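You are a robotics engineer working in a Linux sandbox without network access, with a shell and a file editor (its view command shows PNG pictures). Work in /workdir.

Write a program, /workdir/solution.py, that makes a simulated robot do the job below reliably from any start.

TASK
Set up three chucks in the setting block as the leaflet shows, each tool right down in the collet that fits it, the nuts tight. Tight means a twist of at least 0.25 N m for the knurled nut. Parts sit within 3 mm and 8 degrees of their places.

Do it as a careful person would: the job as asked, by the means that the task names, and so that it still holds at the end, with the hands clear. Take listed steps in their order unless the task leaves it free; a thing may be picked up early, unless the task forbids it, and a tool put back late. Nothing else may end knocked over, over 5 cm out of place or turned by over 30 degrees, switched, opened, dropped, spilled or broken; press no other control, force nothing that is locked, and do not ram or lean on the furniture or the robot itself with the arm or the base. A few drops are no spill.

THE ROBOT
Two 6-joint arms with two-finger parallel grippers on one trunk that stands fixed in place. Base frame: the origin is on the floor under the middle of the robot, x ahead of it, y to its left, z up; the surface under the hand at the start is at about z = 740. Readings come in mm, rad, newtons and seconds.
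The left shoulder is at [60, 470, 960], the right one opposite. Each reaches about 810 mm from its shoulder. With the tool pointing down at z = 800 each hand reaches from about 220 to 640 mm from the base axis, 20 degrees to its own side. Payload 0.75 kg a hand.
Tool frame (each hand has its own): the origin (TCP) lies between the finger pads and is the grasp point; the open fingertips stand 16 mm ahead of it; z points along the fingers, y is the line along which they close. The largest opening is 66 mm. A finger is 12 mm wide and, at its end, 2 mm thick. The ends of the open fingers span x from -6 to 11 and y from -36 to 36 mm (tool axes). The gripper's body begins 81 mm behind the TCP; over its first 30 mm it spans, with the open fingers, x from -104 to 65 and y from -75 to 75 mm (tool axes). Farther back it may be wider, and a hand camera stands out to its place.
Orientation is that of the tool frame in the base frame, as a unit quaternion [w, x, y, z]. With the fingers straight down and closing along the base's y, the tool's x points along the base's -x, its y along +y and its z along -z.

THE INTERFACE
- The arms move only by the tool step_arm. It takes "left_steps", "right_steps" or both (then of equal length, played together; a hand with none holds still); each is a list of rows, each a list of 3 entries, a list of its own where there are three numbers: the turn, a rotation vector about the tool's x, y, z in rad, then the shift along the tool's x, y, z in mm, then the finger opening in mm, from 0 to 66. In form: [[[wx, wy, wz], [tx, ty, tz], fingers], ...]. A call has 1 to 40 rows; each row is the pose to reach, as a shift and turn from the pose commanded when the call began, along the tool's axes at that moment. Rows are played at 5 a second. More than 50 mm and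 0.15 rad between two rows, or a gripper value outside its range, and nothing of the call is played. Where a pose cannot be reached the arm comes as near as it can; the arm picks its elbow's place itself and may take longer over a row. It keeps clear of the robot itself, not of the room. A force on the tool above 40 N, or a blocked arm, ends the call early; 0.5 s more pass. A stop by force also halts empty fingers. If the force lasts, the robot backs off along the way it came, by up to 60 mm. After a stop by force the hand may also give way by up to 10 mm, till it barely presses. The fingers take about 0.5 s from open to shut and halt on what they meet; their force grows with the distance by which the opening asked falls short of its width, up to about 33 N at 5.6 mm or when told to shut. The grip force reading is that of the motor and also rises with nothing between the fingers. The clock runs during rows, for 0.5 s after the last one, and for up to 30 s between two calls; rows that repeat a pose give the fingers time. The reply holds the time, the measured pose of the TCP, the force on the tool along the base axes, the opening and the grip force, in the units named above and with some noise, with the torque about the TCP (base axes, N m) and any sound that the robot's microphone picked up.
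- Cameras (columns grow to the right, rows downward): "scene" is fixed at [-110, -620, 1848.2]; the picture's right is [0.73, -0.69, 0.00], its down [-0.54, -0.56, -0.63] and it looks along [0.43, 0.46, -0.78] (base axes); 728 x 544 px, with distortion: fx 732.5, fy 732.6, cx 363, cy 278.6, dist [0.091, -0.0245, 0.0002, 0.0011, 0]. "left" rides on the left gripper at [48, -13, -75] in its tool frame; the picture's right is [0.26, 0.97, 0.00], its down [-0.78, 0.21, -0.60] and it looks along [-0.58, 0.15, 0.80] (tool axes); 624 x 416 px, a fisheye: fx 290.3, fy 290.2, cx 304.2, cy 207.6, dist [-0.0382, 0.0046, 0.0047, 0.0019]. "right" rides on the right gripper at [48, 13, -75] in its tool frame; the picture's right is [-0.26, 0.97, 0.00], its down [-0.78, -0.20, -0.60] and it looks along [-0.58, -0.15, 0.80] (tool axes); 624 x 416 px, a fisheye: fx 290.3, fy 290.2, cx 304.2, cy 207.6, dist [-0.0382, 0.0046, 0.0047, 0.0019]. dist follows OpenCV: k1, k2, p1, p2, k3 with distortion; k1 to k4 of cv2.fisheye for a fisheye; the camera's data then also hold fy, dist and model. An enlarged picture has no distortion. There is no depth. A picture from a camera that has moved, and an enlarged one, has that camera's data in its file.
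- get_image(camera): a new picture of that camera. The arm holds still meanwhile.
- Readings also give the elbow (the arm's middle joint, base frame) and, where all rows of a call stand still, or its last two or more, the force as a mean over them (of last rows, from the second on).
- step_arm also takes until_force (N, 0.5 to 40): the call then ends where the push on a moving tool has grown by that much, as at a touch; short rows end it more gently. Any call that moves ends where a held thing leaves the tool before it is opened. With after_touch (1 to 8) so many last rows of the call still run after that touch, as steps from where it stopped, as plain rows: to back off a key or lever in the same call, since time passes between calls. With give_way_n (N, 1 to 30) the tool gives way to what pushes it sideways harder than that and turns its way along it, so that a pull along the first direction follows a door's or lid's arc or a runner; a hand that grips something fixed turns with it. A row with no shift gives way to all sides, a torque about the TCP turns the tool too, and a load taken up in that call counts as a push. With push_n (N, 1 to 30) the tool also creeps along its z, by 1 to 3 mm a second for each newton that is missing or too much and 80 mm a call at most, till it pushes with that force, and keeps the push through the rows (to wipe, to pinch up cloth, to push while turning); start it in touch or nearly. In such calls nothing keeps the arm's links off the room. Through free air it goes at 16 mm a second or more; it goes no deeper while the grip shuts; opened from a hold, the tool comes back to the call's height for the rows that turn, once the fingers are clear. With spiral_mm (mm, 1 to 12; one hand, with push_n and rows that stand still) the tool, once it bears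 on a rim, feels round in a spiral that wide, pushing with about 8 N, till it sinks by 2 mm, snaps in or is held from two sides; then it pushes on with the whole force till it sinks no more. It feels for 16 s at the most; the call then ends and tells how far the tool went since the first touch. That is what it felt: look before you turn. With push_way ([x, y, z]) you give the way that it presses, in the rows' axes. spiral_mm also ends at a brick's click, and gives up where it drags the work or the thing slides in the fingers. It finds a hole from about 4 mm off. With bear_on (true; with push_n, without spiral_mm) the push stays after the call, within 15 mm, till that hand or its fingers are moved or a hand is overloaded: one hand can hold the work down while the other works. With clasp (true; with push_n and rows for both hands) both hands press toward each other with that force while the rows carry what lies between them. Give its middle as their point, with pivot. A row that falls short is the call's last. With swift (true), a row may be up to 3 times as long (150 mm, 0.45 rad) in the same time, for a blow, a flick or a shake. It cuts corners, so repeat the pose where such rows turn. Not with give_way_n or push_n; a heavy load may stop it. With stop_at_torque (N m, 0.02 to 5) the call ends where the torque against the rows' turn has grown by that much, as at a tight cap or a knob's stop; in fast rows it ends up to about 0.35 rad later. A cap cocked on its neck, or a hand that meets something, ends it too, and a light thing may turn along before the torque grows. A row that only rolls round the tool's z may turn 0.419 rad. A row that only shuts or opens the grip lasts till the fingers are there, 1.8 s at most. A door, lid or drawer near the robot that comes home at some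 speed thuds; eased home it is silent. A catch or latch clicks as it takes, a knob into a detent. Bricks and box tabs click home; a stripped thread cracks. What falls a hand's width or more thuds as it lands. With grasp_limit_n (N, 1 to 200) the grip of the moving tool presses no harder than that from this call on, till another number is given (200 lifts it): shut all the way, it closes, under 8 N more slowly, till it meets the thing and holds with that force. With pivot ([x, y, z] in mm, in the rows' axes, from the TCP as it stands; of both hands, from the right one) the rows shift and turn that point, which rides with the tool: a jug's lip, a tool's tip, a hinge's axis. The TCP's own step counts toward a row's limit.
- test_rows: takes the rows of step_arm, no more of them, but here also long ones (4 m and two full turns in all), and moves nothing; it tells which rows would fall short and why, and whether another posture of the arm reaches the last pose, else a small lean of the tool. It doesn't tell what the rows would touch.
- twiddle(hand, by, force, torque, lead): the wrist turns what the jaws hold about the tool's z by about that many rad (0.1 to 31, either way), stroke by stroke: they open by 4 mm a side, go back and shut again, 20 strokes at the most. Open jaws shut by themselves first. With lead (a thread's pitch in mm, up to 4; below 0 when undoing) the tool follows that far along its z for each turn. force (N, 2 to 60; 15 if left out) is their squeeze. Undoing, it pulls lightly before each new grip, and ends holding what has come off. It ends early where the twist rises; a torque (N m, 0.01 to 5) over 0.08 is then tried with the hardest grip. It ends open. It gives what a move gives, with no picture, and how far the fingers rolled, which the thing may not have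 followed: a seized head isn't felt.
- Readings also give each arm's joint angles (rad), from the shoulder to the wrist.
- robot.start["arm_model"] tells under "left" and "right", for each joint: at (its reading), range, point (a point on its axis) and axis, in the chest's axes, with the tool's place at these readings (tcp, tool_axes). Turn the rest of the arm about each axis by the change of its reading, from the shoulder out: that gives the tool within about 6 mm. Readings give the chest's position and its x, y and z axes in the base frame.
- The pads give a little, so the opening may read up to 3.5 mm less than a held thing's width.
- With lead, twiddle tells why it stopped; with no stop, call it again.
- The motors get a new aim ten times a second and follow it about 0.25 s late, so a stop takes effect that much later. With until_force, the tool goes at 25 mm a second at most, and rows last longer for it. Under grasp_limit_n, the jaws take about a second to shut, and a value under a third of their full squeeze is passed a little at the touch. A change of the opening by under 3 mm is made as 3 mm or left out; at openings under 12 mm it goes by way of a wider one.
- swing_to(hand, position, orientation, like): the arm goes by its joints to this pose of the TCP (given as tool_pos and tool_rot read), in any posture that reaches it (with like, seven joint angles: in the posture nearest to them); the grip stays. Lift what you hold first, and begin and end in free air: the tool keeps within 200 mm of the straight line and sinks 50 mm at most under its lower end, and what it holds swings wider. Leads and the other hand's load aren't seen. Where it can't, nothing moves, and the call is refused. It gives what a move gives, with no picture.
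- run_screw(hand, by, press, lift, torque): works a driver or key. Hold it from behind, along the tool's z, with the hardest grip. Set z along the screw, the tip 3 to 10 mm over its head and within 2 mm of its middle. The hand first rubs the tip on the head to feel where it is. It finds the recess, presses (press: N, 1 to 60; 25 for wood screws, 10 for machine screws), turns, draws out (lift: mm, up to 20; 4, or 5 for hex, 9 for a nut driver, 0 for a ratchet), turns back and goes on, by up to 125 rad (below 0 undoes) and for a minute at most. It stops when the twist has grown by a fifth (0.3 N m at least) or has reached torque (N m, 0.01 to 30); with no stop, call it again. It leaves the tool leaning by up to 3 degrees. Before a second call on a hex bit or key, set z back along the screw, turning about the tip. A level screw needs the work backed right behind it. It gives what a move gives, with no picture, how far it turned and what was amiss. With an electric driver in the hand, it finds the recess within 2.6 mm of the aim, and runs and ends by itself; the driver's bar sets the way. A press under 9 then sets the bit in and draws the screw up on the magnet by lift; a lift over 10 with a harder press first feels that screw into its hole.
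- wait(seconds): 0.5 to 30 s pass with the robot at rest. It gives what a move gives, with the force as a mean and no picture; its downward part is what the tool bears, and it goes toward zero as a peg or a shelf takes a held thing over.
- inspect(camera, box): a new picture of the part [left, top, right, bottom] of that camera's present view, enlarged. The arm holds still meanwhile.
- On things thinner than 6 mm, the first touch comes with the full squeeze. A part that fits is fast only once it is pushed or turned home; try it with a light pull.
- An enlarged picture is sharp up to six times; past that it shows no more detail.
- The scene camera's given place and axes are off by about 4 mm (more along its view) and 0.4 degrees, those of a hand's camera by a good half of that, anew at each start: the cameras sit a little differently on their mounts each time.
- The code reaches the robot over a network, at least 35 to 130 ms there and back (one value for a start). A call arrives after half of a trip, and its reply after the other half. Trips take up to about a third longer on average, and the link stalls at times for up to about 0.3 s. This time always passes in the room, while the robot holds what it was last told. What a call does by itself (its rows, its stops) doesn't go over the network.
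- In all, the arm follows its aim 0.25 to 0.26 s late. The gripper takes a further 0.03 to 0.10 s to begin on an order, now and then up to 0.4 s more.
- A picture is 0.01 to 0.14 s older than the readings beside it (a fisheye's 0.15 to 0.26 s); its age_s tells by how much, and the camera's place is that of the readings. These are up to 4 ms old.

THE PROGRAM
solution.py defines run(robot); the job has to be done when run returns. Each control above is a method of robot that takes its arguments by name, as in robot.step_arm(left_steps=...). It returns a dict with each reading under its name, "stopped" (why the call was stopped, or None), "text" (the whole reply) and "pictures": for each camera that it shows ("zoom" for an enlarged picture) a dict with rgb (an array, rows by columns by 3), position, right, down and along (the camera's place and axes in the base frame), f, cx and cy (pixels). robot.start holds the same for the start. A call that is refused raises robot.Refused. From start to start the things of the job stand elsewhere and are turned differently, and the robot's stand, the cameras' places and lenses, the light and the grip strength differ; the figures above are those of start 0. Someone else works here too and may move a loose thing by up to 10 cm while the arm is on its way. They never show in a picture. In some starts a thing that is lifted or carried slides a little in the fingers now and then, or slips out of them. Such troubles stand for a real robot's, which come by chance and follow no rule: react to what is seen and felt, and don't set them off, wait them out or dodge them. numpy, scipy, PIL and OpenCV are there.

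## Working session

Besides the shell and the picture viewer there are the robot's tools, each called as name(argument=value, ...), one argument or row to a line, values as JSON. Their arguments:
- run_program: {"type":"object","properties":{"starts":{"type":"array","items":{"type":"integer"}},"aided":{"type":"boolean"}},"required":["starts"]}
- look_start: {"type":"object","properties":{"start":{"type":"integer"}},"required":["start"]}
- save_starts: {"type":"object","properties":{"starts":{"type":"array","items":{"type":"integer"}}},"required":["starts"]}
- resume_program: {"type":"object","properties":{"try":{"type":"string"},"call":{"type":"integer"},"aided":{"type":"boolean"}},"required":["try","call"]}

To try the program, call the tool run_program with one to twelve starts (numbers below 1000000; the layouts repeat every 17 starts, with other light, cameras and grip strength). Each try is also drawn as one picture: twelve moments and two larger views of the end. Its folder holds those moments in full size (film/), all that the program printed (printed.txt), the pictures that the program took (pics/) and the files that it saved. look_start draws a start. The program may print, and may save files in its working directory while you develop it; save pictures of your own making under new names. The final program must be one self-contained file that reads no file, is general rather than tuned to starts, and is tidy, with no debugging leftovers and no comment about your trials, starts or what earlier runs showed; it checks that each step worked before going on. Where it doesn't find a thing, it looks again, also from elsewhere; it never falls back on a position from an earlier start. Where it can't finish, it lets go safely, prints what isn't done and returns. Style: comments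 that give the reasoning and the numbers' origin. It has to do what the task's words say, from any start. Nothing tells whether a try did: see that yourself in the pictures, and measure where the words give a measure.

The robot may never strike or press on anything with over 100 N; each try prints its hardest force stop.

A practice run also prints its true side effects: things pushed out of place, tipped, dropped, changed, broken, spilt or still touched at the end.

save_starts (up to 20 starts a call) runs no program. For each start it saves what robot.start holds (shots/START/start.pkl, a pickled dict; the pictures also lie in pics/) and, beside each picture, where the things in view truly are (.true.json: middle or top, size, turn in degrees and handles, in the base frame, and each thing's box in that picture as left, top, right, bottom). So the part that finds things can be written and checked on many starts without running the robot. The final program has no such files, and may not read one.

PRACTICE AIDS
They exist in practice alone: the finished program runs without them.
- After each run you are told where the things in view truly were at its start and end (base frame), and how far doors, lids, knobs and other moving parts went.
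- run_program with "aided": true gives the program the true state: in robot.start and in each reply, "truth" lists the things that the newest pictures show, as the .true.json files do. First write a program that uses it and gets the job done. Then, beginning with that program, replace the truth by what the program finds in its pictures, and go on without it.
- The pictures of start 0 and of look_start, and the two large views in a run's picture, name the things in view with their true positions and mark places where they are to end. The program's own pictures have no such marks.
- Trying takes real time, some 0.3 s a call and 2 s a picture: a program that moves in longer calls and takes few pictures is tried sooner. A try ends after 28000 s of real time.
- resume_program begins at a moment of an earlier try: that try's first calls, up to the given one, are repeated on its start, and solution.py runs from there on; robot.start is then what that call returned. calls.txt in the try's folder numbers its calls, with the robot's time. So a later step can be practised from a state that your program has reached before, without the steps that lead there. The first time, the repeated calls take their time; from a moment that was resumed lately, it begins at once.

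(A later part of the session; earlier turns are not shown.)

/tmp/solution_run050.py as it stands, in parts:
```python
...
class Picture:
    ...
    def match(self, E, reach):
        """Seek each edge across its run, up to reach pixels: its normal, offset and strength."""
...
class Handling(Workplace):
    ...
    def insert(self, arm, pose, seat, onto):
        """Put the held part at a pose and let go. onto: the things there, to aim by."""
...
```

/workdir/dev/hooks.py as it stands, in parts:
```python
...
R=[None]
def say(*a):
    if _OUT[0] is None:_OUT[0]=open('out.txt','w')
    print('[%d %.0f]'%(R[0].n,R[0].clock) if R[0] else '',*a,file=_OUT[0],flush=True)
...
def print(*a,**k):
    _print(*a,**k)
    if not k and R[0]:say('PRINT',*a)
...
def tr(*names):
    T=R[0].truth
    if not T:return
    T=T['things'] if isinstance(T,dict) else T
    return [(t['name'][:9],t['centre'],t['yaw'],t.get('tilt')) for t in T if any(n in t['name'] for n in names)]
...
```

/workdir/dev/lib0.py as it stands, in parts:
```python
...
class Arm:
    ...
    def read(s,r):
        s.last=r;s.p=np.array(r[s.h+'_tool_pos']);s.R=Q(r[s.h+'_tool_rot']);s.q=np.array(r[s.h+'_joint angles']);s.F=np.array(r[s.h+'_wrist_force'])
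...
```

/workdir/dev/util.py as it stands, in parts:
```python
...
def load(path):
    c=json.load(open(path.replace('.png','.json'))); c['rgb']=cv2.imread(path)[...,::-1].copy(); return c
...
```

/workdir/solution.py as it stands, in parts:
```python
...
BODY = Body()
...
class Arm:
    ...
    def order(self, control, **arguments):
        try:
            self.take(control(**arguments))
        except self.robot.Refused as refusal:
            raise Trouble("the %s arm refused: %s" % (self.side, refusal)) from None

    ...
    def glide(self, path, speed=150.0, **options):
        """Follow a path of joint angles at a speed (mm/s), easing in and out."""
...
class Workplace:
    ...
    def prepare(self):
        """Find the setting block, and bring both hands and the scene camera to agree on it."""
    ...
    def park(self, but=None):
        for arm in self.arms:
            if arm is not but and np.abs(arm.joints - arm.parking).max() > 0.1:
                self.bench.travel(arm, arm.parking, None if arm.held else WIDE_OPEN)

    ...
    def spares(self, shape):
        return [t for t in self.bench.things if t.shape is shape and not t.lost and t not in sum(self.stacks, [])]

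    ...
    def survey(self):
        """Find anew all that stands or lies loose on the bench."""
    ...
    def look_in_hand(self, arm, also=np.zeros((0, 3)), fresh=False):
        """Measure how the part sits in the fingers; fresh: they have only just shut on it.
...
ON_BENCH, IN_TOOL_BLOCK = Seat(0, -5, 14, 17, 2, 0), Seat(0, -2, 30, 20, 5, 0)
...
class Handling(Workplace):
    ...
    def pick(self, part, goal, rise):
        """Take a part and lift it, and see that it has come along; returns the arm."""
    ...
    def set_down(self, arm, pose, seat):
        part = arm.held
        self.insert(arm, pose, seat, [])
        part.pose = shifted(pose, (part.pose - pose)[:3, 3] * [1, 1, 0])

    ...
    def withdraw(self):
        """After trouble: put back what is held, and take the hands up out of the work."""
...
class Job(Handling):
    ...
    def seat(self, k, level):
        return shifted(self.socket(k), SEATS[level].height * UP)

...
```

View /workdir/runs/051_start312/film.png

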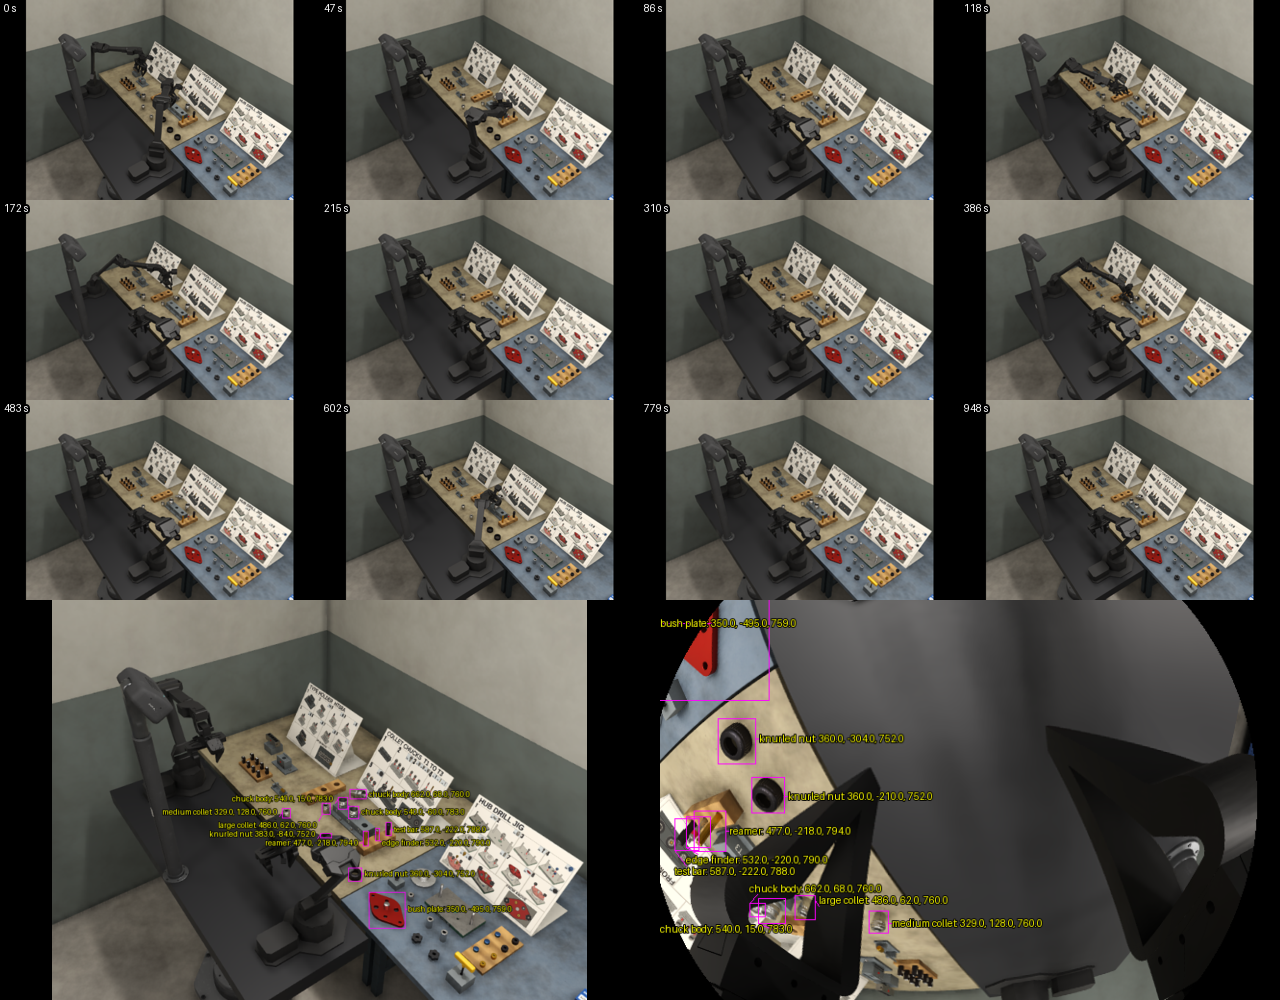

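```bash
cd /workdir && for d in runs/*_start*; do s=${d##*start}; if [ $((s % 17)) -eq 6 ]; then echo "== $d: $(cat $d/printed.txt 2>/dev/null | tr '\n' '|' | cut -c1-260)"; fi; done; sed -n 84,125p runs/051_start312/calls.txt | tr '\n' ';'
```

```text
== runs/004_start6: 
== runs/008_start6: 
== runs/013_start23: 
== runs/032_start40: T2: no free way for the right arm|All three chucks are set up and tight.|
== runs/035_start23: 
== runs/036_start23: 
== runs/040_start57: T1: the chuck body slipped out of the fingers|T1: forced|T2: the chuck body slipped out of the fingers|T1: the small collet slipped out of the fingers|T3: the large collet slipped out of the fingers|T2: the reamer slipped out of the fingers|T1: the knurled nut
== runs/043_start74: searches 2 [('setting block', 541, -58), ('tool block', 533, -212), ('edge finder', 531, -210), ('reamer', 477, -209), ('knurled nut', 384, -82), ('knurled nut', 361, -302), ('knurled nut', 361, -208), ('small collet', 317, -14), ('medium collet', 331, 128), (
== runs/047_start108: T2: the chuck body slipped out of the fingers|T2: no hand can take the chuck body where it is|T3: no hand can take the chuck body where it is|T3: no hand can take the chuck body where it is|T3: no hand can take the chuck body where it is|T3: no hand can take t
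== runs/049_start210: T2: the chuck body slipped out of the fingers|T2: no hand can take the chuck body where it is|T2: the chuck body slipped out of the fingers|T3: no hand can take the chuck body where it is|T3: no hand can take the chuck body where it is|T3: no hand can take the
== runs/051_start312: T2: the chuck body slipped out of the fingers|T2: no hand can take the chuck body where it is|T3: no hand can take the chuck body where it is|T3: no hand can take the chuck body where it is|T3: no hand can take the chuck body where it is|T3: no hand can take t
84 225.1 s inspect;85 247.0 s step_arm;86 253.4 s step_arm;87 253.6 s inspect;88 255.6 s step_arm;89 258.6 s step_arm;90 258.8 s inspect;91 262.3 s step_arm;92 262.4 s inspect;93 273.4 s step_arm;94 276.7 s step_arm;95 276.8 s inspect;96 282.6 s step_arm;97 283.8 s step_arm;98 283.9 s inspect;99 288.1 s step_arm;100 291.9 s step_arm;101 292.0 s inspect;102 294.0 s step_arm;103 294.1 s inspect;104 299.7 s step_arm;105 304.1 s step_arm;106 304.2 s inspect;107 309.8 s step_arm;108 314.0 s step_arm;109 314.2 s inspect;110 318.3 s step_arm;111 318.4 s inspect;112 322.9 s step_arm;113 326.9 s step_arm;114 327.1 s inspect;115 328.6 s step_arm;116 328.7 s inspect;117 332.5 s step_arm;118 335.7 s step_arm;119 335.8 s inspect;120 337.8 s step_arm;121 337.9 s inspect;122 341.7 s step_arm;123 341.9 s inspect;124 347.2 s step_arm;125 347.4 s inspect;
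```

```bash
cd /workdir && sed -n 56,84p runs/051_start312/calls.txt | tr '\n' ';'; echo; ls runs/051_start312/pics | grep png | head -60 | tr '\n' ' '; echo; for r in 047_start108 049_start210 032_start40; do echo == $r; grep -n -A16 "grasp chuck body \[6[23][0-9][. ].* 7[56][0-9]" runs/$r/out.txt | head -34 | cut -c1-200; done
```

```text
56 148.4 s inspect;57 148.6 s inspect;58 148.7 s inspect;59 148.9 s inspect;60 172.3 s step_arm;61 172.4 s inspect;62 176.0 s step_arm;63 176.1 s inspect;64 182.1 s step_arm;65 183.3 s step_arm;66 183.4 s inspect;67 187.0 s step_arm;68 187.1 s inspect;69 189.2 s step_arm;70 193.3 s step_arm;71 193.4 s inspect;72 196.8 s step_arm;73 198.1 s step_arm;74 198.2 s inspect;75 199.9 s step_arm;76 203.5 s step_arm;77 203.7 s inspect;78 207.2 s step_arm;79 207.3 s inspect;80 215.0 s step_arm;81 219.0 s step_arm;82 219.2 s inspect;83 224.9 s step_arm;84 225.1 s inspect;
000_left.png 000_right.png 000_scene.png 003_scene.png 004_zoom.png 005_zoom.png 006_zoom.png 007_zoom.png 010_right.png 014_right.png 019_right.png 023_right.png 027_right.png 030_right.png 032_right.png 037_left.png 041_left.png 046_left.png 051_left.png 055_left.png 057_left.png 061_left.png 063_zoom.png 065_zoom.png 066_zoom.png 067_zoom.png 068_zoom.png 069_zoom.png 070_zoom.png 071_zoom.png 072_zoom.png 073_zoom.png 076_zoom.png 078_zoom.png 082_zoom.png 084_zoom.png 088_zoom.png 091_zoom.png 095_zoom.png 097_zoom.png 101_zoom.png 103_zoom.png 107_zoom.png 110_zoom.png 113_zoom.png 117_zoom.png 120_zoom.png 124_zoom.png 126_zoom.png 129_zoom.png 133_zoom.png 135_zoom.png 139_zoom.png 141_zoom.png 144_zoom.png 146_zoom.png 148_zoom.png 151_zoom.png 153_zoom.png 155_zoom.png 
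== 047_start108
62:[142 378] grasp chuck body [631.03  73.28 760.22] left cost 11.9 tilt 105 46 0.0
63-[146 384] locate chuck body [ 1.32 -0.98 -0.88] 88 111
64-[146 384] yaw1 66 0.451
65-[146 384] yaw 66 0.451 0.414
66:[146 384] grasp chuck body [632.22  72.17 759.34] left cost 12.4 tilt 110 46 0.0
67-[148 387] locate chuck body [-0.11  0.1  -0.02] 98 108
68-[148 387] yaw1 0 0.474
69-[148 387] yaw 0 0.925 0.765
70:[148 387] grasp chuck body [632.16  72.24 759.21] left cost 12.3 tilt 110 46 0.0
71-[150 390] locate chuck body [ 0.07 -0.08  0.  ] 96 107
72-[150 390] yaw1 0 0.471
73-[150 390] yaw 0 1.396 1.165
74-[152 393] locate chuck body [-0.03  0.16  0.11] 102 108
75-[152 393] yaw1 0 0.372
76-[152 393] yaw 0 1.768 1.448
77-[153 395] gap 41.4 26.7
78-[154 395] in hand chuck body True [ 0.1  0.5  0.5  0.  -0.1  0. ] 57/108 [ 0.3  0.6  0.6 -1.   0.1 -0.7] 100/108 [ 0.3  0.6  0.6 -1.   0.1 -0.7] 100/108
79-[156 397] in hand chuck body False [ 0.1  0.   0.1  0.  -0.   0.1] 99/108 [-0.2  0.1 -0.1  0.2  0.3  0.2] 100/108 [-0.1  0.1 -0.1  0.2  0.3  0.2] 100/108
80-[156 397] turn cost inf
81-[156 397] relay 15.24338274262434 [365.86  77.47 751.8 ] -48.6217730057693 74.0
82-[157 406] !! stopped in row 5 (left hand): the held thing left the tool; the commanded pose is now the measured one None
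83-[157 406] PRINT T2: the chuck body slipped out of the fingers
84-[170 422] close chuck body [523.23  -6.26 811.89] 0 32 126
85-[172 426] close chuck body [521.7    1.35 812.92] 0 42 126
86-[174 430] close chuck body [ 346.39 -223.22  774.69] 0 41 101
== 049_start210
55:[115 253] grasp chuck body [632.65  71.34 760.15] left cost 12.2 tilt 105 46 0.0
56-[119 258] locate chuck body [ 0.54 -0.01 -1.46] 87 102
57-[119 258] yaw1 66 0.434
58-[119 258] yaw 66 0.434 0.418
59-[121 261] locate chuck body [-0.26  0.39  0.26] 106 112
60-[121 261] yaw1 0 0.384
61-[121 261] yaw 0 0.818 0.701
62-[122 263] gap 41.6 25.3
63-[123 263] in hand chuck body True [ 0.   0.6 -0.3 -0.2 -0.   0.4] 51/113 [ 1.1  1.4 -0.3 -0.5  0.   0.3] 107/112 [ 1.1  1.4 -0.3 -0.5  0.   0.3] 107/112
64-[125 265] in hand chuck body False [-0.2 -0.  -0.  -0.   0.1  0.1] 104/112 [-0.2 -0.1  0.  -0.1  0.1 -0.1] 106/113 [-0.2 -0.1 -0.  -0.2  0.1 -0.1] 106/113
65-[125 265] turn cost inf
66-[125 265] relay 15.019480840777057 [374.3   70.39 751.8 ] -70.22547078235222 74.0
67-[126 281] !! stopped in row 8 (left hand): the held thing left the tool; the commanded pose is now the measured one None
68-[126 281] PRINT T2: the chuck body slipped out of the fingers
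69-[136 296] close chuck body [673.43 331.14 773.18] 0 35 115
70-[138 300] close chuck body [670.64 334.15 772.7 ] 0 32 127
71-[141 311] close chuck body [ 685.05 -482.55  772.91] 0 42 123
--
77:[150 330] grasp chuck body [637.72 -14.27 761.27] right cost inf tilt 20 46 0.0
78-[150 330] PRINT T2: no hand can take the chuck body where it is
79-[159 375] close chuck body [673.59 331.47 772.79] 0 41 115
80-[161 380] close chuck body [669.81 332.9  773.04] 0 27 125
81-[164 390] close chuck body [ 682.89 -482.58  772.66] 0 43 121
82-[166 394] close chuck body [ 662.32 -478.69  773.46] 0 31 129
83-[166 394] patch [625. -15. 765.] 0.6072938
84-[173 410] pin chuck body [638.2  -14.09 760.39] 74 187 349
85-[173 410] bores []
86-[173 410] survey [('reamer', 478.0, -219.0), ('chuck bo', 638.0, -14.0, 'lying')]
87-[173 410] grasp chuck body [ 621.3  -103.04  773.  ] right cost 0.7 tilt 40 49 0.0
88-[175 442] locate chuck body [ 1.05  0.55 -1.71] 98 117
89-[175 442] yaw1 24 0.185
90-[175 442] yaw 24 0.185 0.126
91-[175 442] grasp chuck body [ 622.45 -102.54  771.26] right cost 0.9 tilt 35 49 0.0
92-[178 446] locate chuck body [-0.88 -0.18 -0.11] 111 123
== 032_start40
50:[105 215] grasp chuck body [631.59  69.77 760.89] left cost 12.1 tilt 105
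51-[109 221] locate chuck body [ 0.3   2.11 -2.06] 81 102
52-[109 221] yaw 66 0.423 0.390
53-[111 223] locate chuck body [-0.18  0.15  0.36] 96 110
54-[111 223] yaw 66 0.404 0.348
55-[112 225] gap 40.9 33.2
56-[113 225] in hand chuck body True [ 0.2  0.5 -0.3  0.2 -0.   0. ] 50/102 [ 0.3  1.1 -0.4 -0.2  0.1 -0.4] 94/101 [ 0.3  1.1 -0.4 -0.2  0.1 -0.4] 94/101
57-[115 227] in hand chuck body False [ 0.1  0.   0.1 -0.  -0.   0. ] 91/101 [ 0.1  0.   0.1 -0.  -0.   0. ] 92/101 [ 0.1  0.   0.1 -0.  -0.   0. ] 92/101
58-[115 227] turn cost inf
59-[115 227] relay 16.334781910867765 [408.9   15.58 750.11] -43.91179534534575 74.51843420721885
60-[119 238] in hand chuck body False [-0.  -0.  -0.  -0.  -0.1 -0.2] 89/101 [-0.  -0.  -0.  -0.  -0.1 -0.2] 89/101 [-0.  -0.  -0.  -0.  -0.1 -0.2] 89/101
61-[120 240]   lower [ 0.32 -0.07 22.18  0.07 -0.11  0.1 ] 0.0 [0.4, -0.8, -2.4]
62-[121 241]   lower [ 0.29 -0.29 19.7   0.04 -0.2   0.1 ] 0 [0.2, 0.9, -1.4]
63-[122 242]   lower [ 0.07 -0.18 17.52  0.06 -0.2   0.14] 0 [-0.1, -0.3, -2.4]
64-[123 243]   lower [ 1.13 -2.3  15.27 -0.27 -0.09 -0.11] 0 [-2.3, 2.9, -1.1]
65-[124 244]   lower [ 0.79 -1.42 13.28 -0.19 -0.1  -0.03] 0 [0.1, -1.0, -2.2]
66-[125 245]   lower [ 0.37 -1.   11.01 -0.14 -0.03 -0.04] 0 [0.5, -0.6, -1.4]
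```

```bash
cd /workdir && sed -n 1,60p runs/051_start312/calls.txt | tr '\n' ';' | cut -c700-2000; echo; sed -n 60,130p runs/051_start312/calls.txt | grep -c .; python3 - <<'E'
import json,glob,cv2,numpy as np,sys
sys.path.insert(0,'dev')
fs=sorted(glob.glob('runs/051_start312/pics/*_zoom.png'))
for f in fs[:60]:
    c=json.load(open(f[:-3]+'json'))
    print(f[-12:-9],np.round(c['position']).tolist(),end=' | ')
E
```

```text
38 117.8 s step_arm;39 119.2 s step_arm;40 119.4 s get_image;41 128.0 s step_arm;42 129.4 s step_arm;43 129.6 s get_image;44 134.3 s step_arm;45 134.4 s get_image;46 138.8 s step_arm;47 140.1 s step_arm;48 140.2 s get_image;49 145.2 s step_arm;50 147.4 s inspect;51 147.7 s inspect;52 147.8 s inspect;53 148.0 s inspect;54 148.1 s inspect;55 148.3 s inspect;56 148.4 s inspect;57 148.6 s inspect;58 148.7 s inspect;59 148.9 s inspect;60 172.3 s step_arm;

71
004 [-539.0, -1375.0, 2245.0] | 005 [-539.0, -1375.0, 2245.0] | 006 [-539.0, -1375.0, 2245.0] | 007 [-539.0, -1375.0, 2245.0] | 063 [-539.0, -1375.0, 2245.0] | 065 [-539.0, -1375.0, 2245.0] | 066 [-539.0, -1375.0, 2245.0] | 067 [-539.0, -1375.0, 2245.0] | 068 [-539.0, -1375.0, 2245.0] | 069 [-539.0, -1375.0, 2245.0] | 070 [-539.0, -1375.0, 2245.0] | 071 [-539.0, -1375.0, 2245.0] | 072 [-539.0, -1375.0, 2245.0] | 073 [-539.0, -1375.0, 2245.0] | 076 [506.0, 105.0, 952.0] | 078 [341.0, 142.0, 906.0] | 082 [359.0, 285.0, 972.0] | 084 [205.0, 312.0, 908.0] | 088 [596.0, 373.0, 960.0] | 091 [489.0, 282.0, 908.0] | 095 [525.0, 115.0, 942.0] | 097 [368.0, 56.0, 945.0] | 101 [298.0, -348.0, 977.0] | 103 [203.0, -206.0, 949.0] | 107 [522.0, 139.0, 941.0] | 110 [362.0, 289.0, 974.0] | 113 [207.0, 317.0, 909.0] | 117 [366.0, 296.0, 965.0] | 120 [426.0, 452.0, 938.0] | 124 [273.0, -115.0, 1002.0] | 126 [348.0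, -130.0, 965.0] | 129 [342.0, 256.0, 985.0] | 133 [289.0, -67.0, 972.0] | 135 [168.0, -167.0, 906.0] | 139 [290.0, 174.0, 972.0] | 141 [266.0, 176.0, 1000.0] | 144 [259.0, -274.0, 999.0] | 146 [316.0, -251.0, 964.0] | 148 [-539.0, -1375.0, 2245.0] | 151 [433.0, 294.0, 870.0] | 153 [349.0, 300.0, 852.0] | 155 [347.0, 299.0, 811.0] | 159 [349.0, 300.0, 813.0] | 161 [349.0, 299.0, 853.0] | 165 [495.0, 91.0, 888.0] | 167 [494.0, 91.0, 863.0] | 188 [496.0, 92.0, 860.0] | 193 [597.0, 141.0, 839.0] | 195 [596.0, 141.0, 797.0] | 197 [597.0, 140.0, 797.0] | 202 [-539.0, -1375.0, 2245.0] | 203 [-539.0, -1375.0, 2245.0] | 204 [-539.0, -1375.0, 2245.0] | 206 [-539.0, -1375.0, 2245.0] | 207 [-539.0, -1375.0, 2245.0] | 208 [-539.0, -1375.0, 2245.0] | 209 [-539.0, -1375.0, 2245.0] | 210 [-539.0, -1375.0, 2245.0] | 211 [-539.0, -1375.0, 2245.0] | 213 [440.0, -94.0, 967.0] | 
```

```bash
cd /workdir && cat dev/mont.py; sed -n 150,180p runs/051_start312/calls.txt | tr '\n' ';'; python3 - <<'E'
import cv2,numpy as np
ims=[cv2.resize(cv2.imread('runs/051_start312/pics/%d_zoom.png'%k),(520,520)) for k in (193,195,197)]
cv2.imwrite('/tmp/m312.png',np.hstack(ims))
E
```

```text
import sys
from PIL import Image
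def mont(files,out='/tmp/m.png',cols=2,scale=1.0):
    ims=[Image.open(f).convert('RGB') if isinstance(f,str) else Image.fromarray(f) for f in files]
    ims=[i.resize((int(i.width*scale),int(i.height*scale)),Image.LANCZOS) if scale!=1 else i for i in ims]
    w=max(i.width for i in ims);h=max(i.height for i in ims)
    W=Image.new('RGB',(w*cols,h*((len(ims)+cols-1)//cols)))
    for k,i in enumerate(ims):W.paste(i,(w*(k%cols),h*(k//cols)))
    W.save(out)
if __name__=='__main__': mont(sys.argv[3:],cols=int(sys.argv[1]),scale=float(sys.argv[2]))
150 379.8 s step_arm;151 380.9 s step_arm;152 381.9 s step_arm;153 383.0 s step_arm;154 384.0 s step_arm;155 385.1 s step_arm;156 386.1 s step_arm;157 387.1 s step_arm;158 388.4 s step_arm;159 390.0 s step_arm;160 390.2 s inspect;161 390.5 s get_image;162 392.2 s step_arm;163 394.2 s step_arm;164 395.4 s step_arm;165 395.6 s inspect;166 398.0 s step_arm;167 398.1 s inspect;168 400.1 s step_arm;169 400.3 s inspect;170 403.0 s step_arm;171 405.4 s step_arm;172 406.3 s swing_to;173 410.7 s step_arm;174 410.9 s inspect;175 411.0 s inspect;176 411.2 s inspect;177 411.4 s inspect;178 411.5 s inspect;179 411.7 s inspect;180 411.8 s inspect;
```

View /tmp/m312.png

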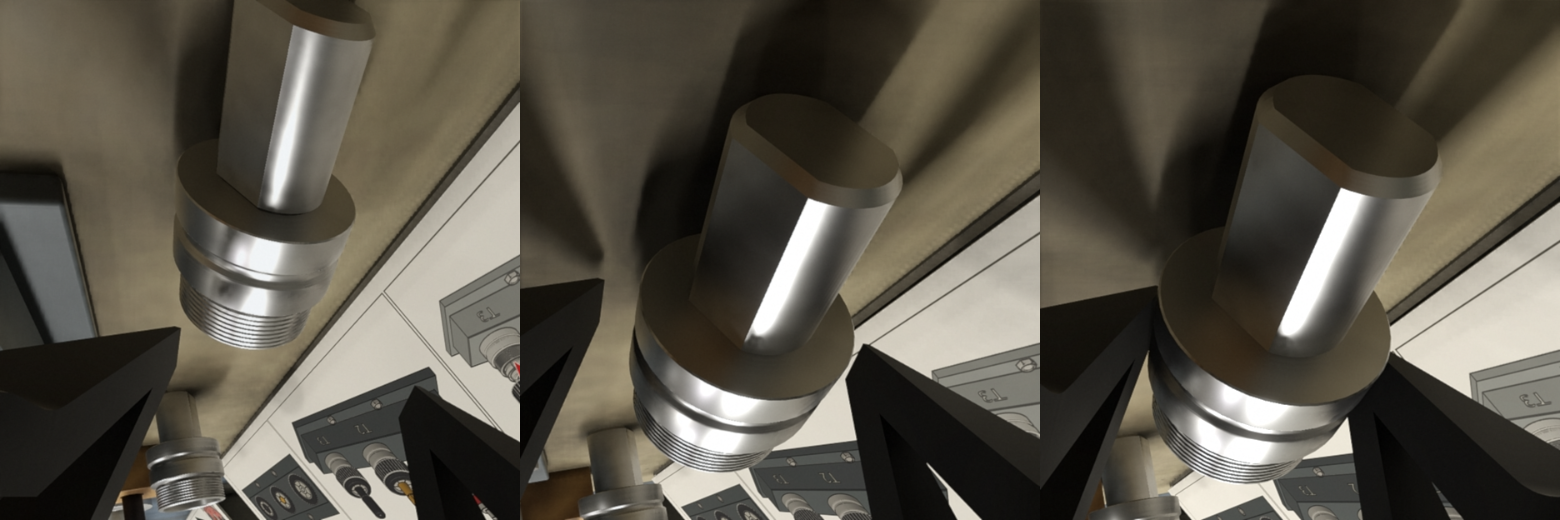

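```bash
cd /workdir && cat > dev/slips.py <<'E'
import glob,re,collections
C=collections.defaultdict(lambda:[0,0,[]])
for f in sorted(glob.glob('runs/*/out.txt')):
    run=int(f.split('/')[1][:3])
    if run<30:continue
    cur=None;g=None
    for l in open(f):
        m=re.match(r'\[(\d+) (\d+)\] grasp ([a-z ]+) \[ *([-\d.]+) +([-\d.]+) +([-\d.]+) *\] (\w+) cost \S+ tilt (\d+)',l)
        if m:g=m;cur=None;continue
        m=re.match(r'\[(\d+) (\d+)\] gap ([\d.]+) ([\d.]+)',l)
        if m and g:
            name=g[3].split()[-1];z=float(g[6])
            stand={'body':773,'collet':760,'nut':752,'finder':784,'reamer':788,'bar':782}[name]
            ly=(z<stand-3.2) if name!='nut' else 760<z<770
            key=(name if name in('body','collet','nut') else 'tool','lying' if ly else 'up')
            cur=(key,int(m[1]),int(m[2]),m[4],g[8]);C[key][0]+=1;continue
        if 'DROP' in l or 'forced' in l:cur=None
        m=re.match(r'\[(\d+) (\d+)\] PRINT.*(slipped|slid)',l)
        if m and cur:
            C[cur[0]][1]+=1;C[cur[0]][2].append('%s:%s+%dc/%ds sq%s t%s'%(f.split('/')[1].replace('_start','/'),m[3][:4],int(m[1])-cur[1],int(m[2])-cur[2],cur[3],cur[4]));cur=None
for k,v in sorted(C.items()):print(k,v[0],v[1],v[2][-14:])
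E
python3 dev/slips.py
```

```text
('body', 'lying') 48 4 ['038/46:slip+2c/1s sq33.0 t50', '047/108:slip+4c/11s sq26.7 t110', '047/157:slip+2c/3s sq29.8 t100', '049/210:slip+4c/18s sq25.3 t105']
('body', 'up') 305 3 ['031/31:slip+5c/7s sq31.3 t20', '032/36:slip+4c/4s sq25.1 t30', '039/50:slid+3c/1s sq23.0 t55']
('collet', 'lying') 13 0 []
('collet', 'up') 220 5 ['037/46:slip+2c/1s sq32.6 t25', '048/202:slip+4c/5s sq33.4 t25', '048/207:slip+4c/7s sq32.9 t30', '048/207:slip+2c/2s sq33.0 t30', '048/207:slip+4c/6s sq32.9 t40']
('nut', 'up') 187 7 ['037/43:slip+5c/12s sq26.9 t150', '037/43:slip+4c/8s sq26.7 t150', '037/43:slip+2c/2s sq26.7 t15', '039/50:slip+2c/2s sq23.2 t20', '039/56:slip+4c/3s sq32.0 t15', '042/71:slip+2c/3s sq21.2 t20', '048/202:slip+4c/5s sq33.3 t15']
('tool', 'lying') 3 0 []
('tool', 'up') 200 9 ['031/21:slid+3c/2s sq21.7 t35', '039/50:slid+3c/2s sq23.3 t40', '039/54:slid+3c/2s sq26.7 t60', '039/56:slid+3c/2s sq32.1 t25', '040/59:slid+3c/2s sq26.0 t30', '040/59:slip+2c/1s sq26.5 t25', '042/69:slip+2c/2s sq28.9 t25', '048/202:slid+3c/3s sq33.7 t25', '049/214:slid+3c/3s sq33.7 t25']
```

```bash
cd /workdir && python3 - <<'E'
import glob,re,collections
for f in sorted(glob.glob('runs/*/out.txt')):
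    run=int(f.split('/')[1][:3])
    if run<30:continue
    L=open(f).read().split('\n');g=None
    for i,l in enumerate(L):
        m=re.match(r'\[(\d+) (\d+)\] grasp chuck body \[ *([-\d.]+) +([-\d.]+) +([-\d.]+) *\] (\w+) cost (\S+) tilt (\d+)',l)
        if re.match(r'\[\d+ \d+\] grasp',l):g=m
        m=re.match(r'\[(\d+) (\d+)\] gap ([\d.]+) ([\d.]+)',l)
        if m and g and float(g[5])<769.8 and int(g[8])>=80:
            ev=[]
            for x in L[i+1:i+12]:
                if 'PRINT' in x or 'DROP' in x:ev.append(x[:70]);break
                if 'lower' in x:ev.append('ok');break
            print(f.split('/')[1],g[3],g[4],g[6],'c',g[7],'t',g[8],'gap',m[3],m[4],ev)
E
```

```text
032_start36 571.91 223.12 left c 8.3 t 95 gap 41.3 25.3 ['ok']
032_start40 631.59 69.77 left c 12.1 t 105 gap 40.9 33.2 ['ok']
037_start44 568.36 103.22 left c 8.6 t 95 gap 41.2 32.7 ['ok']
038_start48 351.7 -129.15 right c 8.3 t 110 gap 41.4 33.0 ['ok']
040_start57 633.5 72.98 left c 11.9 t 105 gap 41.4 33.1 ['[258 515] DROP chuck body [412.    70.87 805.24]']
040_start60 670.91 -110.29 right c 12.8 t 105 gap 41.6 33.1 ['ok']
042_start69 441.54 -78.67 left c 1.8 t 120 gap 24.4 29.0 ['ok']
042_start69 390.49 147.68 left c 8.2 t 110 gap 41.7 28.6 ['ok']
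047_start108 632.16 72.24 left c 12.3 t 110 gap 41.4 26.7 ['[157 406] PRINT T2: the chuck body slipped out of the fingers']
047_start157 349.19 70.79 left c 8.2 t 115 gap 41.5 30.1 ['ok']
047_start157 489.54 268.86 left c 8.2 t 100 gap 41.2 30.0 ['ok']
047_start157 491.15 270.46 left c 8.2 t 100 gap 41.5 30.2 ['ok']
047_start157 489.75 270.12 left c 8.2 t 100 gap 41.5 29.8 ['ok']
047_start157 489.3 268.95 left c 8.2 t 100 gap 41.2 30.2 ['ok']
047_start157 491.32 268.6 left c 8.2 t 100 gap 41.2 30.1 ['ok']
047_start157 489.58 269.46 left c 8.2 t 100 gap 41.5 29.7 ['ok']
047_start157 489.48 269.09 left c 8.2 t 100 gap 40.9 30.2 ['ok']
047_start157 491.89 270.13 left c 8.2 t 100 gap 41.2 29.9 ['ok']
047_start157 490.72 269.1 left c 8.2 t 100 gap 41.2 29.8 ['ok']
047_start157 491.64 269.17 left c 8.2 t 100 gap 41.5 30.0 ['ok']
047_start157 489.89 270.13 left c 8.2 t 100 gap 41.2 30.1 ['ok']
047_start157 491.03 269.15 left c 8.2 t 100 gap 41.2 29.8 ['ok']
047_start157 491.62 269.34 left c 8.2 t 100 gap 41.2 30.4 ['ok']
047_start157 491.69 269.82 left c 8.2 t 100 gap 41.2 30.4 ['ok']
047_start157 490.1 269.43 left c 8.2 t 100 gap 41.2 30.0 ['ok']
047_start157 490.76 269.11 left c 8.2 t 100 gap 41.2 29.8 ['[509 1020] PRINT T2: the chuck body slipped out of the fingers']
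047_start157 468.21 260.61 left c 2.3 t 80 gap 41.2 29.9 ['ok']
049_start210 632.65 71.34 left c 12.2 t 105 gap 41.6 25.3 ['[126 281] PRINT T2: the chuck body slipped out of the fingers']
049_start213 389.91 -78.48 right c 1.5 t 115 gap 24.6 23.1 ['ok']
```

```bash
cd /workdir && cat dev/build.py dev/x35.py; cat > dev/x36.py <<'E'
def main(job):
    job.prepare(); job.survey()
    part=[t for t in job.spares(BODY) if not t.upright][0]
    say('ranges',[j['range'] for j in R[0].start['arm_model']['left']['joints']] if isinstance(R[0].start['arm_model']['left'],dict) and 'joints' in R[0].start['arm_model']['left'] else R[0].start['arm_model']['left'], job.arms[1].error[:6]*57)
    goal=job.seat(1,0)
    for k in range(5):
        try:
            arm=job.pick(part,goal,60)
            say('joints',arm.joints, arm.squeeze)
            arm.order(R[0].wait,seconds=8); say('waited',arm.gap)
            job.look_in_hand(arm)
            q=arm.joints
            arm.glide(np.linspace(q,q-[0,0.2,0,0,0,0],10)); job.look_in_hand(arm)
            arm.glide(np.linspace(arm.joints,q,10)); job.look_in_hand(arm)
            job.set_down(arm,part.home,ON_BENCH)
            say('CYCLE ok',k,tr('body'))
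        except Trouble as t:
            print('cycle',k,t); job.withdraw(); break
    job.park()
E
python3 dev/build.py dev/x36.py && tail -5 solution.py
```

```text
import sys,glob,base64,zlib
def build(extra=None,cp=None,out='/workdir/solution.py',dev=True):
    s=''.join(open(f).read() for f in sorted(glob.glob('/workdir/src/*.py')))
    if dev:s+='\n\n'+open('/workdir/dev/hooks.py').read()
    else:s=''.join(l for l in s.splitlines(True) if not (l.strip().startswith(('say(','sketch(','checkpoint(')) or l.rstrip().endswith('# dev')))
    if cp:s+='\nCP=zlib.decompress(base64.b64decode(%r))\n'%base64.b64encode(zlib.compress(open(cp,'rb').read()))
    elif dev:s+='\nCP=None\n'
    for e in extra or ():s+='\n\n'+open(e).read()
    open(out,'w').write(s.rstrip()+'\n');compile(s,'solution.py','exec')
if __name__=='__main__':
    a=sys.argv[1:]
    if a and a[0]=='final':build(dev=False)
    else:build([x for x in a if x.endswith('.py')],([x for x in a if x.endswith('.pkl')]+[None])[0])
# drop test ; no tightening
_rng=[None];_plan={};_play3=Arm.play
def _drop(s,aims,opening=None,**o):
    if _rng[0] is None:
        _rng[0]=g=np.random.default_rng(int(s.robot.start['pictures']['scene']['position'][0]*10)%9973)
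        for kind in ('body','collet','tool','nut'):_plan[kind]=[int(g.integers(1,9)),1+(kind=="tool")]
    p=s.held
    if p and len(aims)>=4 and s.opening==0 and len(s.hold.tilts) not in (1,37):
        kind='tool' if p.shape in TOOLS else p.shape.name.split()[-1];c=_plan[kind];c[0]-=1
        if c[0]==0:
            k=int(_rng[0].integers(2,len(aims)))
            if (forward(s.side,aims[k]+s.error[:6])@p.in_hand)[2,3]>TABLE+105:c[0]=1
            else:
                c[1]-=1;c[0]=int(_rng[0].integers(5,10))*c[1]
                _play3(s,aims[:k],opening,**o);say('DROP',p.shape.name,s.held_pose[:3,3])
                s.held=None;_play3(s,[aims[k]],s.gap+6);_play3(s,[aims[k]],0);s.held=p;s.check_reply()
    return _play3(s,aims,opening,**o)
Arm.play=_drop
def _t(s,k):s.tight[k]=True
Job.tighten=_t
            job.set_down(arm,part.home,ON_BENCH)
            say('CYCLE ok',k,tr('body'))
        except Trouble as t:
            print('cycle',k,t); job.withdraw(); break
    job.park()
```

run_program(
  starts=[108,210,312],
)

```text
start 108: the program ran to its end; ended at 371 s after 159 calls; force stops 0; side effects: none; picture: runs/052_start108/film.png
truly, at the start (base frame, mm): chuck body middle [392.0, 222.0, 773.0], turned -91.0 degrees; small collet middle [315.0, -17.0, 760.0], turned -91.0 degrees; edge finder middle [532.0, -220.0, 790.0], turned -92.0 degrees; chuck body middle [620.0, -104.0, 773.0], turned -65.0 degrees; medium collet middle [329.0, 128.0, 760.0], turned 47.0 degrees; reamer middle [477.0, -218.0, 794.0], turned -92.0 degrees; chuck body middle [631.0, 70.0, 760.0], turned 26.0 degrees; large collet middle [486.0, 62.0, 760.0], turned -178.0 degrees; test bar middle [587.0, -222.0, 788.0], turned -92.0 degrees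; knurled nut middle [383.0, -84.0, 752.0], turned 25.0 degrees; knurled nut middle [360.0, -210.0, 752.0], turned 176.0 degrees; knurled nut middle [360.0, -304.0, 752.0], turned -7.0 degrees; yellow hex key middle [355.0, -835.0, 800.0], turned -90.0 degrees; star knob middle [350.0, -728.0, 751.0], turned -90.0 degrees; star knob middle [350.0, -650.0, 751.0], turned -90.0 degrees; spacer sleeve middle [425.0, -695.0, 761.0], turned -90.0 degrees
truly, at the end (base frame, mm): chuck body middle [392.0, 222.0, 773.0], turned -91.0 degrees; small collet middle [315.0, -17.0, 760.0], turned -91.0 degrees; edge finder middle [532.0, -220.0, 790.0], turned -92.0 degrees; chuck body middle [620.0, -104.0, 773.0], turned -65.0 degrees; medium collet middle [329.0, 128.0, 760.0], turned 47.0 degrees; reamer middle [477.0, -218.0, 794.0], turned -92.0 degrees; chuck body middle [638.0, 67.0, 760.0], turned 25.0 degrees; large collet middle [486.0, 62.0, 760.0], turned -178.0 degrees; test bar middle [587.0, -222.0, 788.0], turned -92.0 degrees; knurled nut middle [383.0, -84.0, 752.0], turned 25.0 degrees; knurled nut middle [360.0, -210.0, 752.0], turned 176.0 degrees; knurled nut middle [360.0, -304.0, 752.0], turned -7.0 degrees
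cycle 2 no hand can take the chuck body where it is

start 210: the program ran to its end; ended at 241 s after 88 calls; force stops 0; side effects: none; picture: runs/052_start210/film.png
truly, at the start (base frame, mm): chuck body middle [392.0, 222.0, 773.0], turned -91.0 degrees; small collet middle [315.0, -17.0, 760.0], turned -91.0 degrees; edge finder middle [532.0, -220.0, 790.0], turned -92.0 degrees; chuck body middle [620.0, -104.0, 773.0], turned -65.0 degrees; medium collet middle [329.0, 128.0, 760.0], turned 47.0 degrees; reamer middle [477.0, -218.0, 794.0], turned -92.0 degrees; chuck body middle [631.0, 70.0, 760.0], turned 26.0 degrees; large collet middle [486.0, 62.0, 760.0], turned -178.0 degrees; test bar middle [587.0, -222.0, 788.0], turned -92.0 degrees; knurled nut middle [383.0, -84.0, 752.0], turned 25.0 degrees; knurled nut middle [360.0, -210.0, 752.0], turned 176.0 degrees; knurled nut middle [360.0, -304.0, 752.0], turned -7.0 degrees; locking pin middle [400.0, 316.0, 764.0], turned -90.0 degrees; pin rest middle [400.0, 305.0, 752.0], turned -90.0 degrees; chuck block middle [549.0, 166.0, 755.0], turned -91.0 degrees; letter t type middle [367.0, 431.0, 767.0], turned -90.0 degrees
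truly, at the end (base frame, mm): chuck body middle [392.0, 222.0, 773.0], turned -91.0 degrees; small collet middle [315.0, -17.0, 760.0], turned -91.0 degrees; edge finder middle [532.0, -220.0, 790.0], turned -92.0 degrees; chuck body middle [620.0, -104.0, 773.0], turned -65.0 degrees; medium collet middle [329.0, 128.0, 760.0], turned 47.0 degrees; reamer middle [477.0, -218.0, 794.0], turned -92.0 degrees; chuck body middle [636.0, 65.0, 761.0], turned 6.0 degrees; large collet middle [486.0, 62.0, 760.0], turned -178.0 degrees; test bar middle [587.0, -222.0, 788.0], turned -92.0 degrees; knurled nut middle [383.0, -84.0, 752.0], turned 25.0 degrees; knurled nut middle [360.0, -210.0, 752.0], turned 176.0 degrees; knurled nut middle [360.0, -304.0, 752.0], turned -7.0 degrees
cycle 0 the chuck body has slid in the fingers

start 312: the program ran to its end; ended at 457 s after 176 calls; force stops 0; side effects: none; picture: runs/052_start312/film.png
truly, at the start (base frame, mm): chuck body middle [392.0, 222.0, 773.0], turned -91.0 degrees; small collet middle [315.0, -17.0, 760.0], turned -91.0 degrees; edge finder middle [532.0, -220.0, 790.0], turned -92.0 degrees; chuck body middle [620.0, -104.0, 773.0], turned -65.0 degrees; medium collet middle [329.0, 128.0, 760.0], turned 47.0 degrees; reamer middle [477.0, -218.0, 794.0], turned -92.0 degrees; chuck body middle [631.0, 70.0, 760.0], turned 26.0 degrees; large collet middle [486.0, 62.0, 760.0], turned -178.0 degrees; test bar middle [587.0, -222.0, 788.0], turned -92.0 degrees; knurled nut middle [383.0, -84.0, 752.0], turned 25.0 degrees; knurled nut middle [360.0, -210.0, 752.0], turned 176.0 degrees; knurled nut middle [360.0, -304.0, 752.0], turned -7.0 degrees; tool block middle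 [532.0, -220.0, 757.0], turned -92.0 degrees; locking pin middle [400.0, 316.0, 764.0], turned -90.0 degrees; pin rest middle [400.0, 305.0, 752.0], turned -90.0 degrees; chuck block middle [549.0, 166.0, 755.0], turned -91.0 degrees
truly, at the end (base frame, mm): chuck body middle [392.0, 222.0, 773.0], turned -91.0 degrees; small collet middle [315.0, -17.0, 760.0], turned -91.0 degrees; edge finder middle [532.0, -220.0, 790.0], turned -92.0 degrees; chuck body middle [620.0, -104.0, 773.0], turned -65.0 degrees; medium collet middle [329.0, 128.0, 760.0], turned 47.0 degrees; reamer middle [477.0, -218.0, 794.0], turned -92.0 degrees; chuck body middle [638.0, 68.0, 760.0], turned 27.0 degrees; large collet middle [486.0, 62.0, 760.0], turned -178.0 degrees; test bar middle [587.0, -222.0, 788.0], turned -92.0 degrees; knurled nut middle [383.0, -84.0, 752.0], turned 25.0 degrees; knurled nut middle [360.0, -210.0, 752.0], turned 176.0 degrees; knurled nut middle [360.0, -304.0, 752.0], turned -7.0 degrees; bush plate middle [350.0, -495.0, 759.0], turned -90.0 degrees
cycle 2 no hand can take the chuck body where it is
```

```bash
cd /workdir && cp /tmp/solution_run050.py solution.py; for s in 108 210 312; do echo == $s; grep -A200 ranges runs/052_start$s/out.txt | grep -v "lower\|yaw\|locate" | cut -c1-150 | head -24; done; grep ranges runs/052_start108/out.txt | cut -c1-900
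```

```text
== 108
[94 271] ranges {'at': [1.04318, 0.17052, 0.0, 1.31947, 0.00035, 1.6722, 1.03969], 'range': [[-3.05433, 3.05433], [-1.81514, 1.22173], [0.0, 0.0], [0.
[94 271] grasp chuck body [631.57  72.5  760.39] left cost 11.9 tilt 105 46 0.0
[96 279] grasp chuck body [632.34  71.52 758.98] left cost 12.7 tilt 110 46 0.0
[101 286] gap 41.1 26.6
[102 286] in hand chuck body True [-0.4 -0.1  0.6  0.4 -0.1  0.1] 101/109 [-0.4 -0.1  0.6  0.4 -0.1  0.1] 101/109 [-0.4 -0.1  0.6  0.4 -0.1  0.1] 101/
[104 289] in hand chuck body False [-0.   0.  -0.   0.  -0.1  0.2] 100/109 [-0.   0.1  0.   0.2 -0.1  0.2] 102/109 [-0.   0.1 -0.   0.2 -0.1  0.2] 102
[104 289] joints [-0.54  1.07  0.84 -0.53  0.62  1.42] 27.3
[105 298] waited 41.1
[106 298] in hand chuck body False [-0.  0. -0.  0. -0.  0.] 101/109 [ 0.  0. -0.  0. -0. -0.] 102/109 [-0.  0. -0.  0. -0.  0.] 102/109
[108 301] in hand chuck body False [ 0.1 -0.   0.1  0.  -0.1 -0.1] 98/109 [ 0.1 -0.   0.1  0.  -0.1 -0.1] 98/109 [ 0.1 -0.   0.1  0.  -0.1 -0.1] 98/10
[110 304] in hand chuck body False [-0.1  0.  -0.1  0.   0.   0.1] 100/109 [-0.1  0.  -0.   0.   0.   0.1] 101/109 [-0.2  0.  -0.1  0.   0.3  0.1] 101
[126 322] CYCLE ok 0 None
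[126 322] grasp chuck body [633.17  70.85 759.06] left cost 12.8 tilt 110 46 0.0
[131 328] gap 41.4 26.5
[132 328] in hand chuck body True [ 0.   0.5  0.8  0.  -0.1 -0.5] 102/109 [-0.1  0.5  0.7 -0.  -0.  -0.2] 102/109 [ 0.   0.5  0.8  0.  -0.1 -0.5] 102/
[134 330] in hand chuck body False [-0.2  0.  -0.1  0.   0.1  0.3] 102/109 [-0.2  0.  -0.1  0.   0.1  0.3] 102/109 [-0.2  0.  -0.1  0.   0.1  0.3] 102
[134 330] joints [-0.53  1.08  0.79 -0.52  0.66  1.43] 27.2
[135 340] waited 41.4
[136 340] in hand chuck body False [ 0.  0. -0.  0. -0.  0.] 101/109 [ 0.  0. -0.  0. -0.  0.] 101/109 [ 0.  0. -0.  0. -0.  0.] 101/109
[138 343] in hand chuck body False [ 0.2 -0.   0.1  0.  -0.1 -0.2] 99/109 [ 0.2  0.   0.1  0.  -0.1 -0.2] 100/109 [ 0.2  0.   0.1  0.  -0.1 -0.2] 100/
[140 346] in hand chuck body False [-0.2  0.  -0.1  0.   0.1  0.1] 101/109 [-0.2  0.  -0.1  0.   0.1  0.1] 101/109 [-0.2  0.  -0.1  0.   0.1  0.1] 101
[157 365] CYCLE ok 1 None
[157 365] grasp chuck body [638.53  68.6  759.06] right cost inf tilt 20 46 0.0
[157 365] PRINT cycle 2 no hand can take the chuck body where it is
== 210
[64 205] ranges {'at': [0.71436, 0.15621, 0.0, 1.46625, -0.00035, 1.54078, 0.71122], 'range': [[-3.05433, 3.05433], [-1.81514, 1.22173], [0.0, 0.0], [
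[64 205] grasp chuck body [633.83  72.48 760.12] left cost 12.1 tilt 105 46 0.0
[69 217]   reach [-0.04 -1.39  1.1 ]
[70 219] gap 41.8 24.7
[71 219] in hand chuck body True [ 0.3 -0.2 -0.1  0.  -0.  -0. ] 30/109 [ 1.6  2.6 -0.7  2.  -0.  -0.1] 42/105 [ 1.6  2.6 -0.7  2.  -0.  -0.1] 42/105
[73 221] in hand chuck body False [ 0.2 -0.   0.1 -0.  -0.2 -0.2] 34/109 [-5.7  0.4  2.   0.  12.3  0.2] 58/106 [-5.7  0.4  2.   0.  12.3  0.2] 58/106
[73 221] PRINT cycle 0 the chuck body has slid in the fingers
[88 241] real 234.86533212661743
== 312
[119 364] ranges {'at': [0.62937, 0.16371, 0.0, 1.47376, 0.00017, 1.52716, 0.62657], 'range': [[-3.05433, 3.05433], [-1.81514, 1.22173], [0.0, 0.0], [
[119 364] grasp chuck body [633.17  73.13 759.94] left cost 12.0 tilt 105 46 0.0
[121 369] grasp chuck body [633.92  73.31 758.46] left cost 13.2 tilt 110 46 0.0
[126 376] gap 41.1 33.2
[127 376] in hand chuck body True [ 0.   0.3 -1.1  0.  -0.2 -1.2] 57/111 [ 0.6  0.7 -0.9 -0.3  0.   0.1] 99/111 [ 0.6  0.7 -0.9 -0.3  0.   0.1] 99/111
[129 378] in hand chuck body False [-0. -0. -0. -0.  0.  0.] 99/110 [-0.1 -0.1 -0.1 -0.1  0.1  0. ] 100/109 [-0.1 -0.1 -0.1 -0.1  0.1  0. ] 100/109
[129 378] joints [-0.54  1.09  0.78 -0.51  0.65  1.4 ] 33.4
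[130 388] waited 41.1
[131 388] in hand chuck body False [ 0.1 -0.   0.1 -0.  -0.   0.1] 100/109 [ 0.2 -0.   0.2 -0.1 -0.3  0.2] 102/109 [ 0.2 -0.   0.2 -0.1 -0.3  0.2] 102
[133 391] in hand chuck body False [-0.  -0.   0.  -0.   0.2 -0. ] 100/109 [-0.1 -0.1 -0.1 -0.   0.3 -0.1] 101/109 [-0.  -0.   0.  -0.   0.2 -0.1] 101
[135 394] in hand chuck body False [-0.  -0.  -0.  -0.   0.1  0.1] 101/109 [-0.  -0.  -0.  -0.   0.1  0.1] 102/109 [-0.  -0.  -0.  -0.   0.1  0.1] 102
[145 407] CYCLE ok 0 None
[145 407] grasp chuck body [637.69  73.16 758.55] left cost 13.6 tilt 110 46 0.0
[150 413]   reach [-0.82  1.08 -2.14]
[151 414]   reach [-0.63  0.88 -1.74]
[152 415] gap 41.1 32.7
[153 415] in hand chuck body True [ 0.1  0.1 -0.8 -0.3  0.   0.5] 73/109 [ 0.2  0.1 -1.1 -0.2  0.1  0.2] 99/109 [ 0.2  0.1 -1.1 -0.2  0.1  0.2] 99/109
[155 418] in hand chuck body False [ 0.1 -0.1  0.  -0.  -0.1 -0.2] 99/109 [-0.  -0.1 -0.  -0.1 -0.  -0.2] 101/109 [-0.  -0.1 -0.  -0.1 -0.  -0.2] 101/
[155 418] joints [-0.54  1.1   0.76 -0.49  0.65  1.35] 33.1
[156 427] waited 41.1
[157 427] in hand chuck body False [ 0.1  0.   0.1  0.  -0.  -0.1] 100/111 [ 0.1  0.   0.1  0.  -0.  -0.1] 100/111 [ 0.1  0.   0.1  0.  -0.  -0.1] 100
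[159 430] in hand chuck body False [ 0.1 -0.   0.  -0.  -0.  -0. ] 99/111 [-0.1 -0.1 -0.  -0.1  0.2 -0.1] 101/111 [-0.1 -0.1 -0.  -0.1  0.2 -0.1] 101/
[161 433] in hand chuck body False [ 0.1  0.   0.   0.  -0.2  0.1] 101/109 [ 0.1  0.   0.   0.  -0.2  0.1] 102/109 [ 0.1  0.   0.   0.  -0.2  0.1] 102
[174 450] CYCLE ok 1 None
[94 271] ranges {'at': [1.04318, 0.17052, 0.0, 1.31947, 0.00035, 1.6722, 1.03969], 'range': [[-3.05433, 3.05433], [-1.81514, 1.22173], [0.0, 0.0], [0.03491, 3.10669], [-3.05433, 3.05433], [-1.8326, 2.19911], [-3.05433, 3.05433]], 'point': [[60.0, 470.0, -48.1], [60.0, 470.0, 0.0], [60.0, 470.0, 0.0], [115.2, 375.3, 285.5], [215.6, 203.1, 301.7], [265.8, 117.0, 309.7], [264.6, 118.8, 205.0]], 'axis': [[0.0, 0.0, -1.0], [0.864, 0.5035, 0.0], [0.0, 0.0, 0.0], [0.864, 0.5035, 0.0], [-0.5019, 0.8612, -0.0806], [0.864, 0.5035, -0.0003], [0.0107, -0.0178, 0.9998]], 'slides': [False, False, False, False, False, False, False], 'tcp': [263.7, 120.5, 110.0], 'tool_axes': [[-0.9999, 0.0025, 0.0099], [0.0027, 0.9998, 0.0177], [-0.0099, 0.0178, -0.9998]]} [ 0.14  0.11  0.04 -0.02 -0.02  2.37]
```

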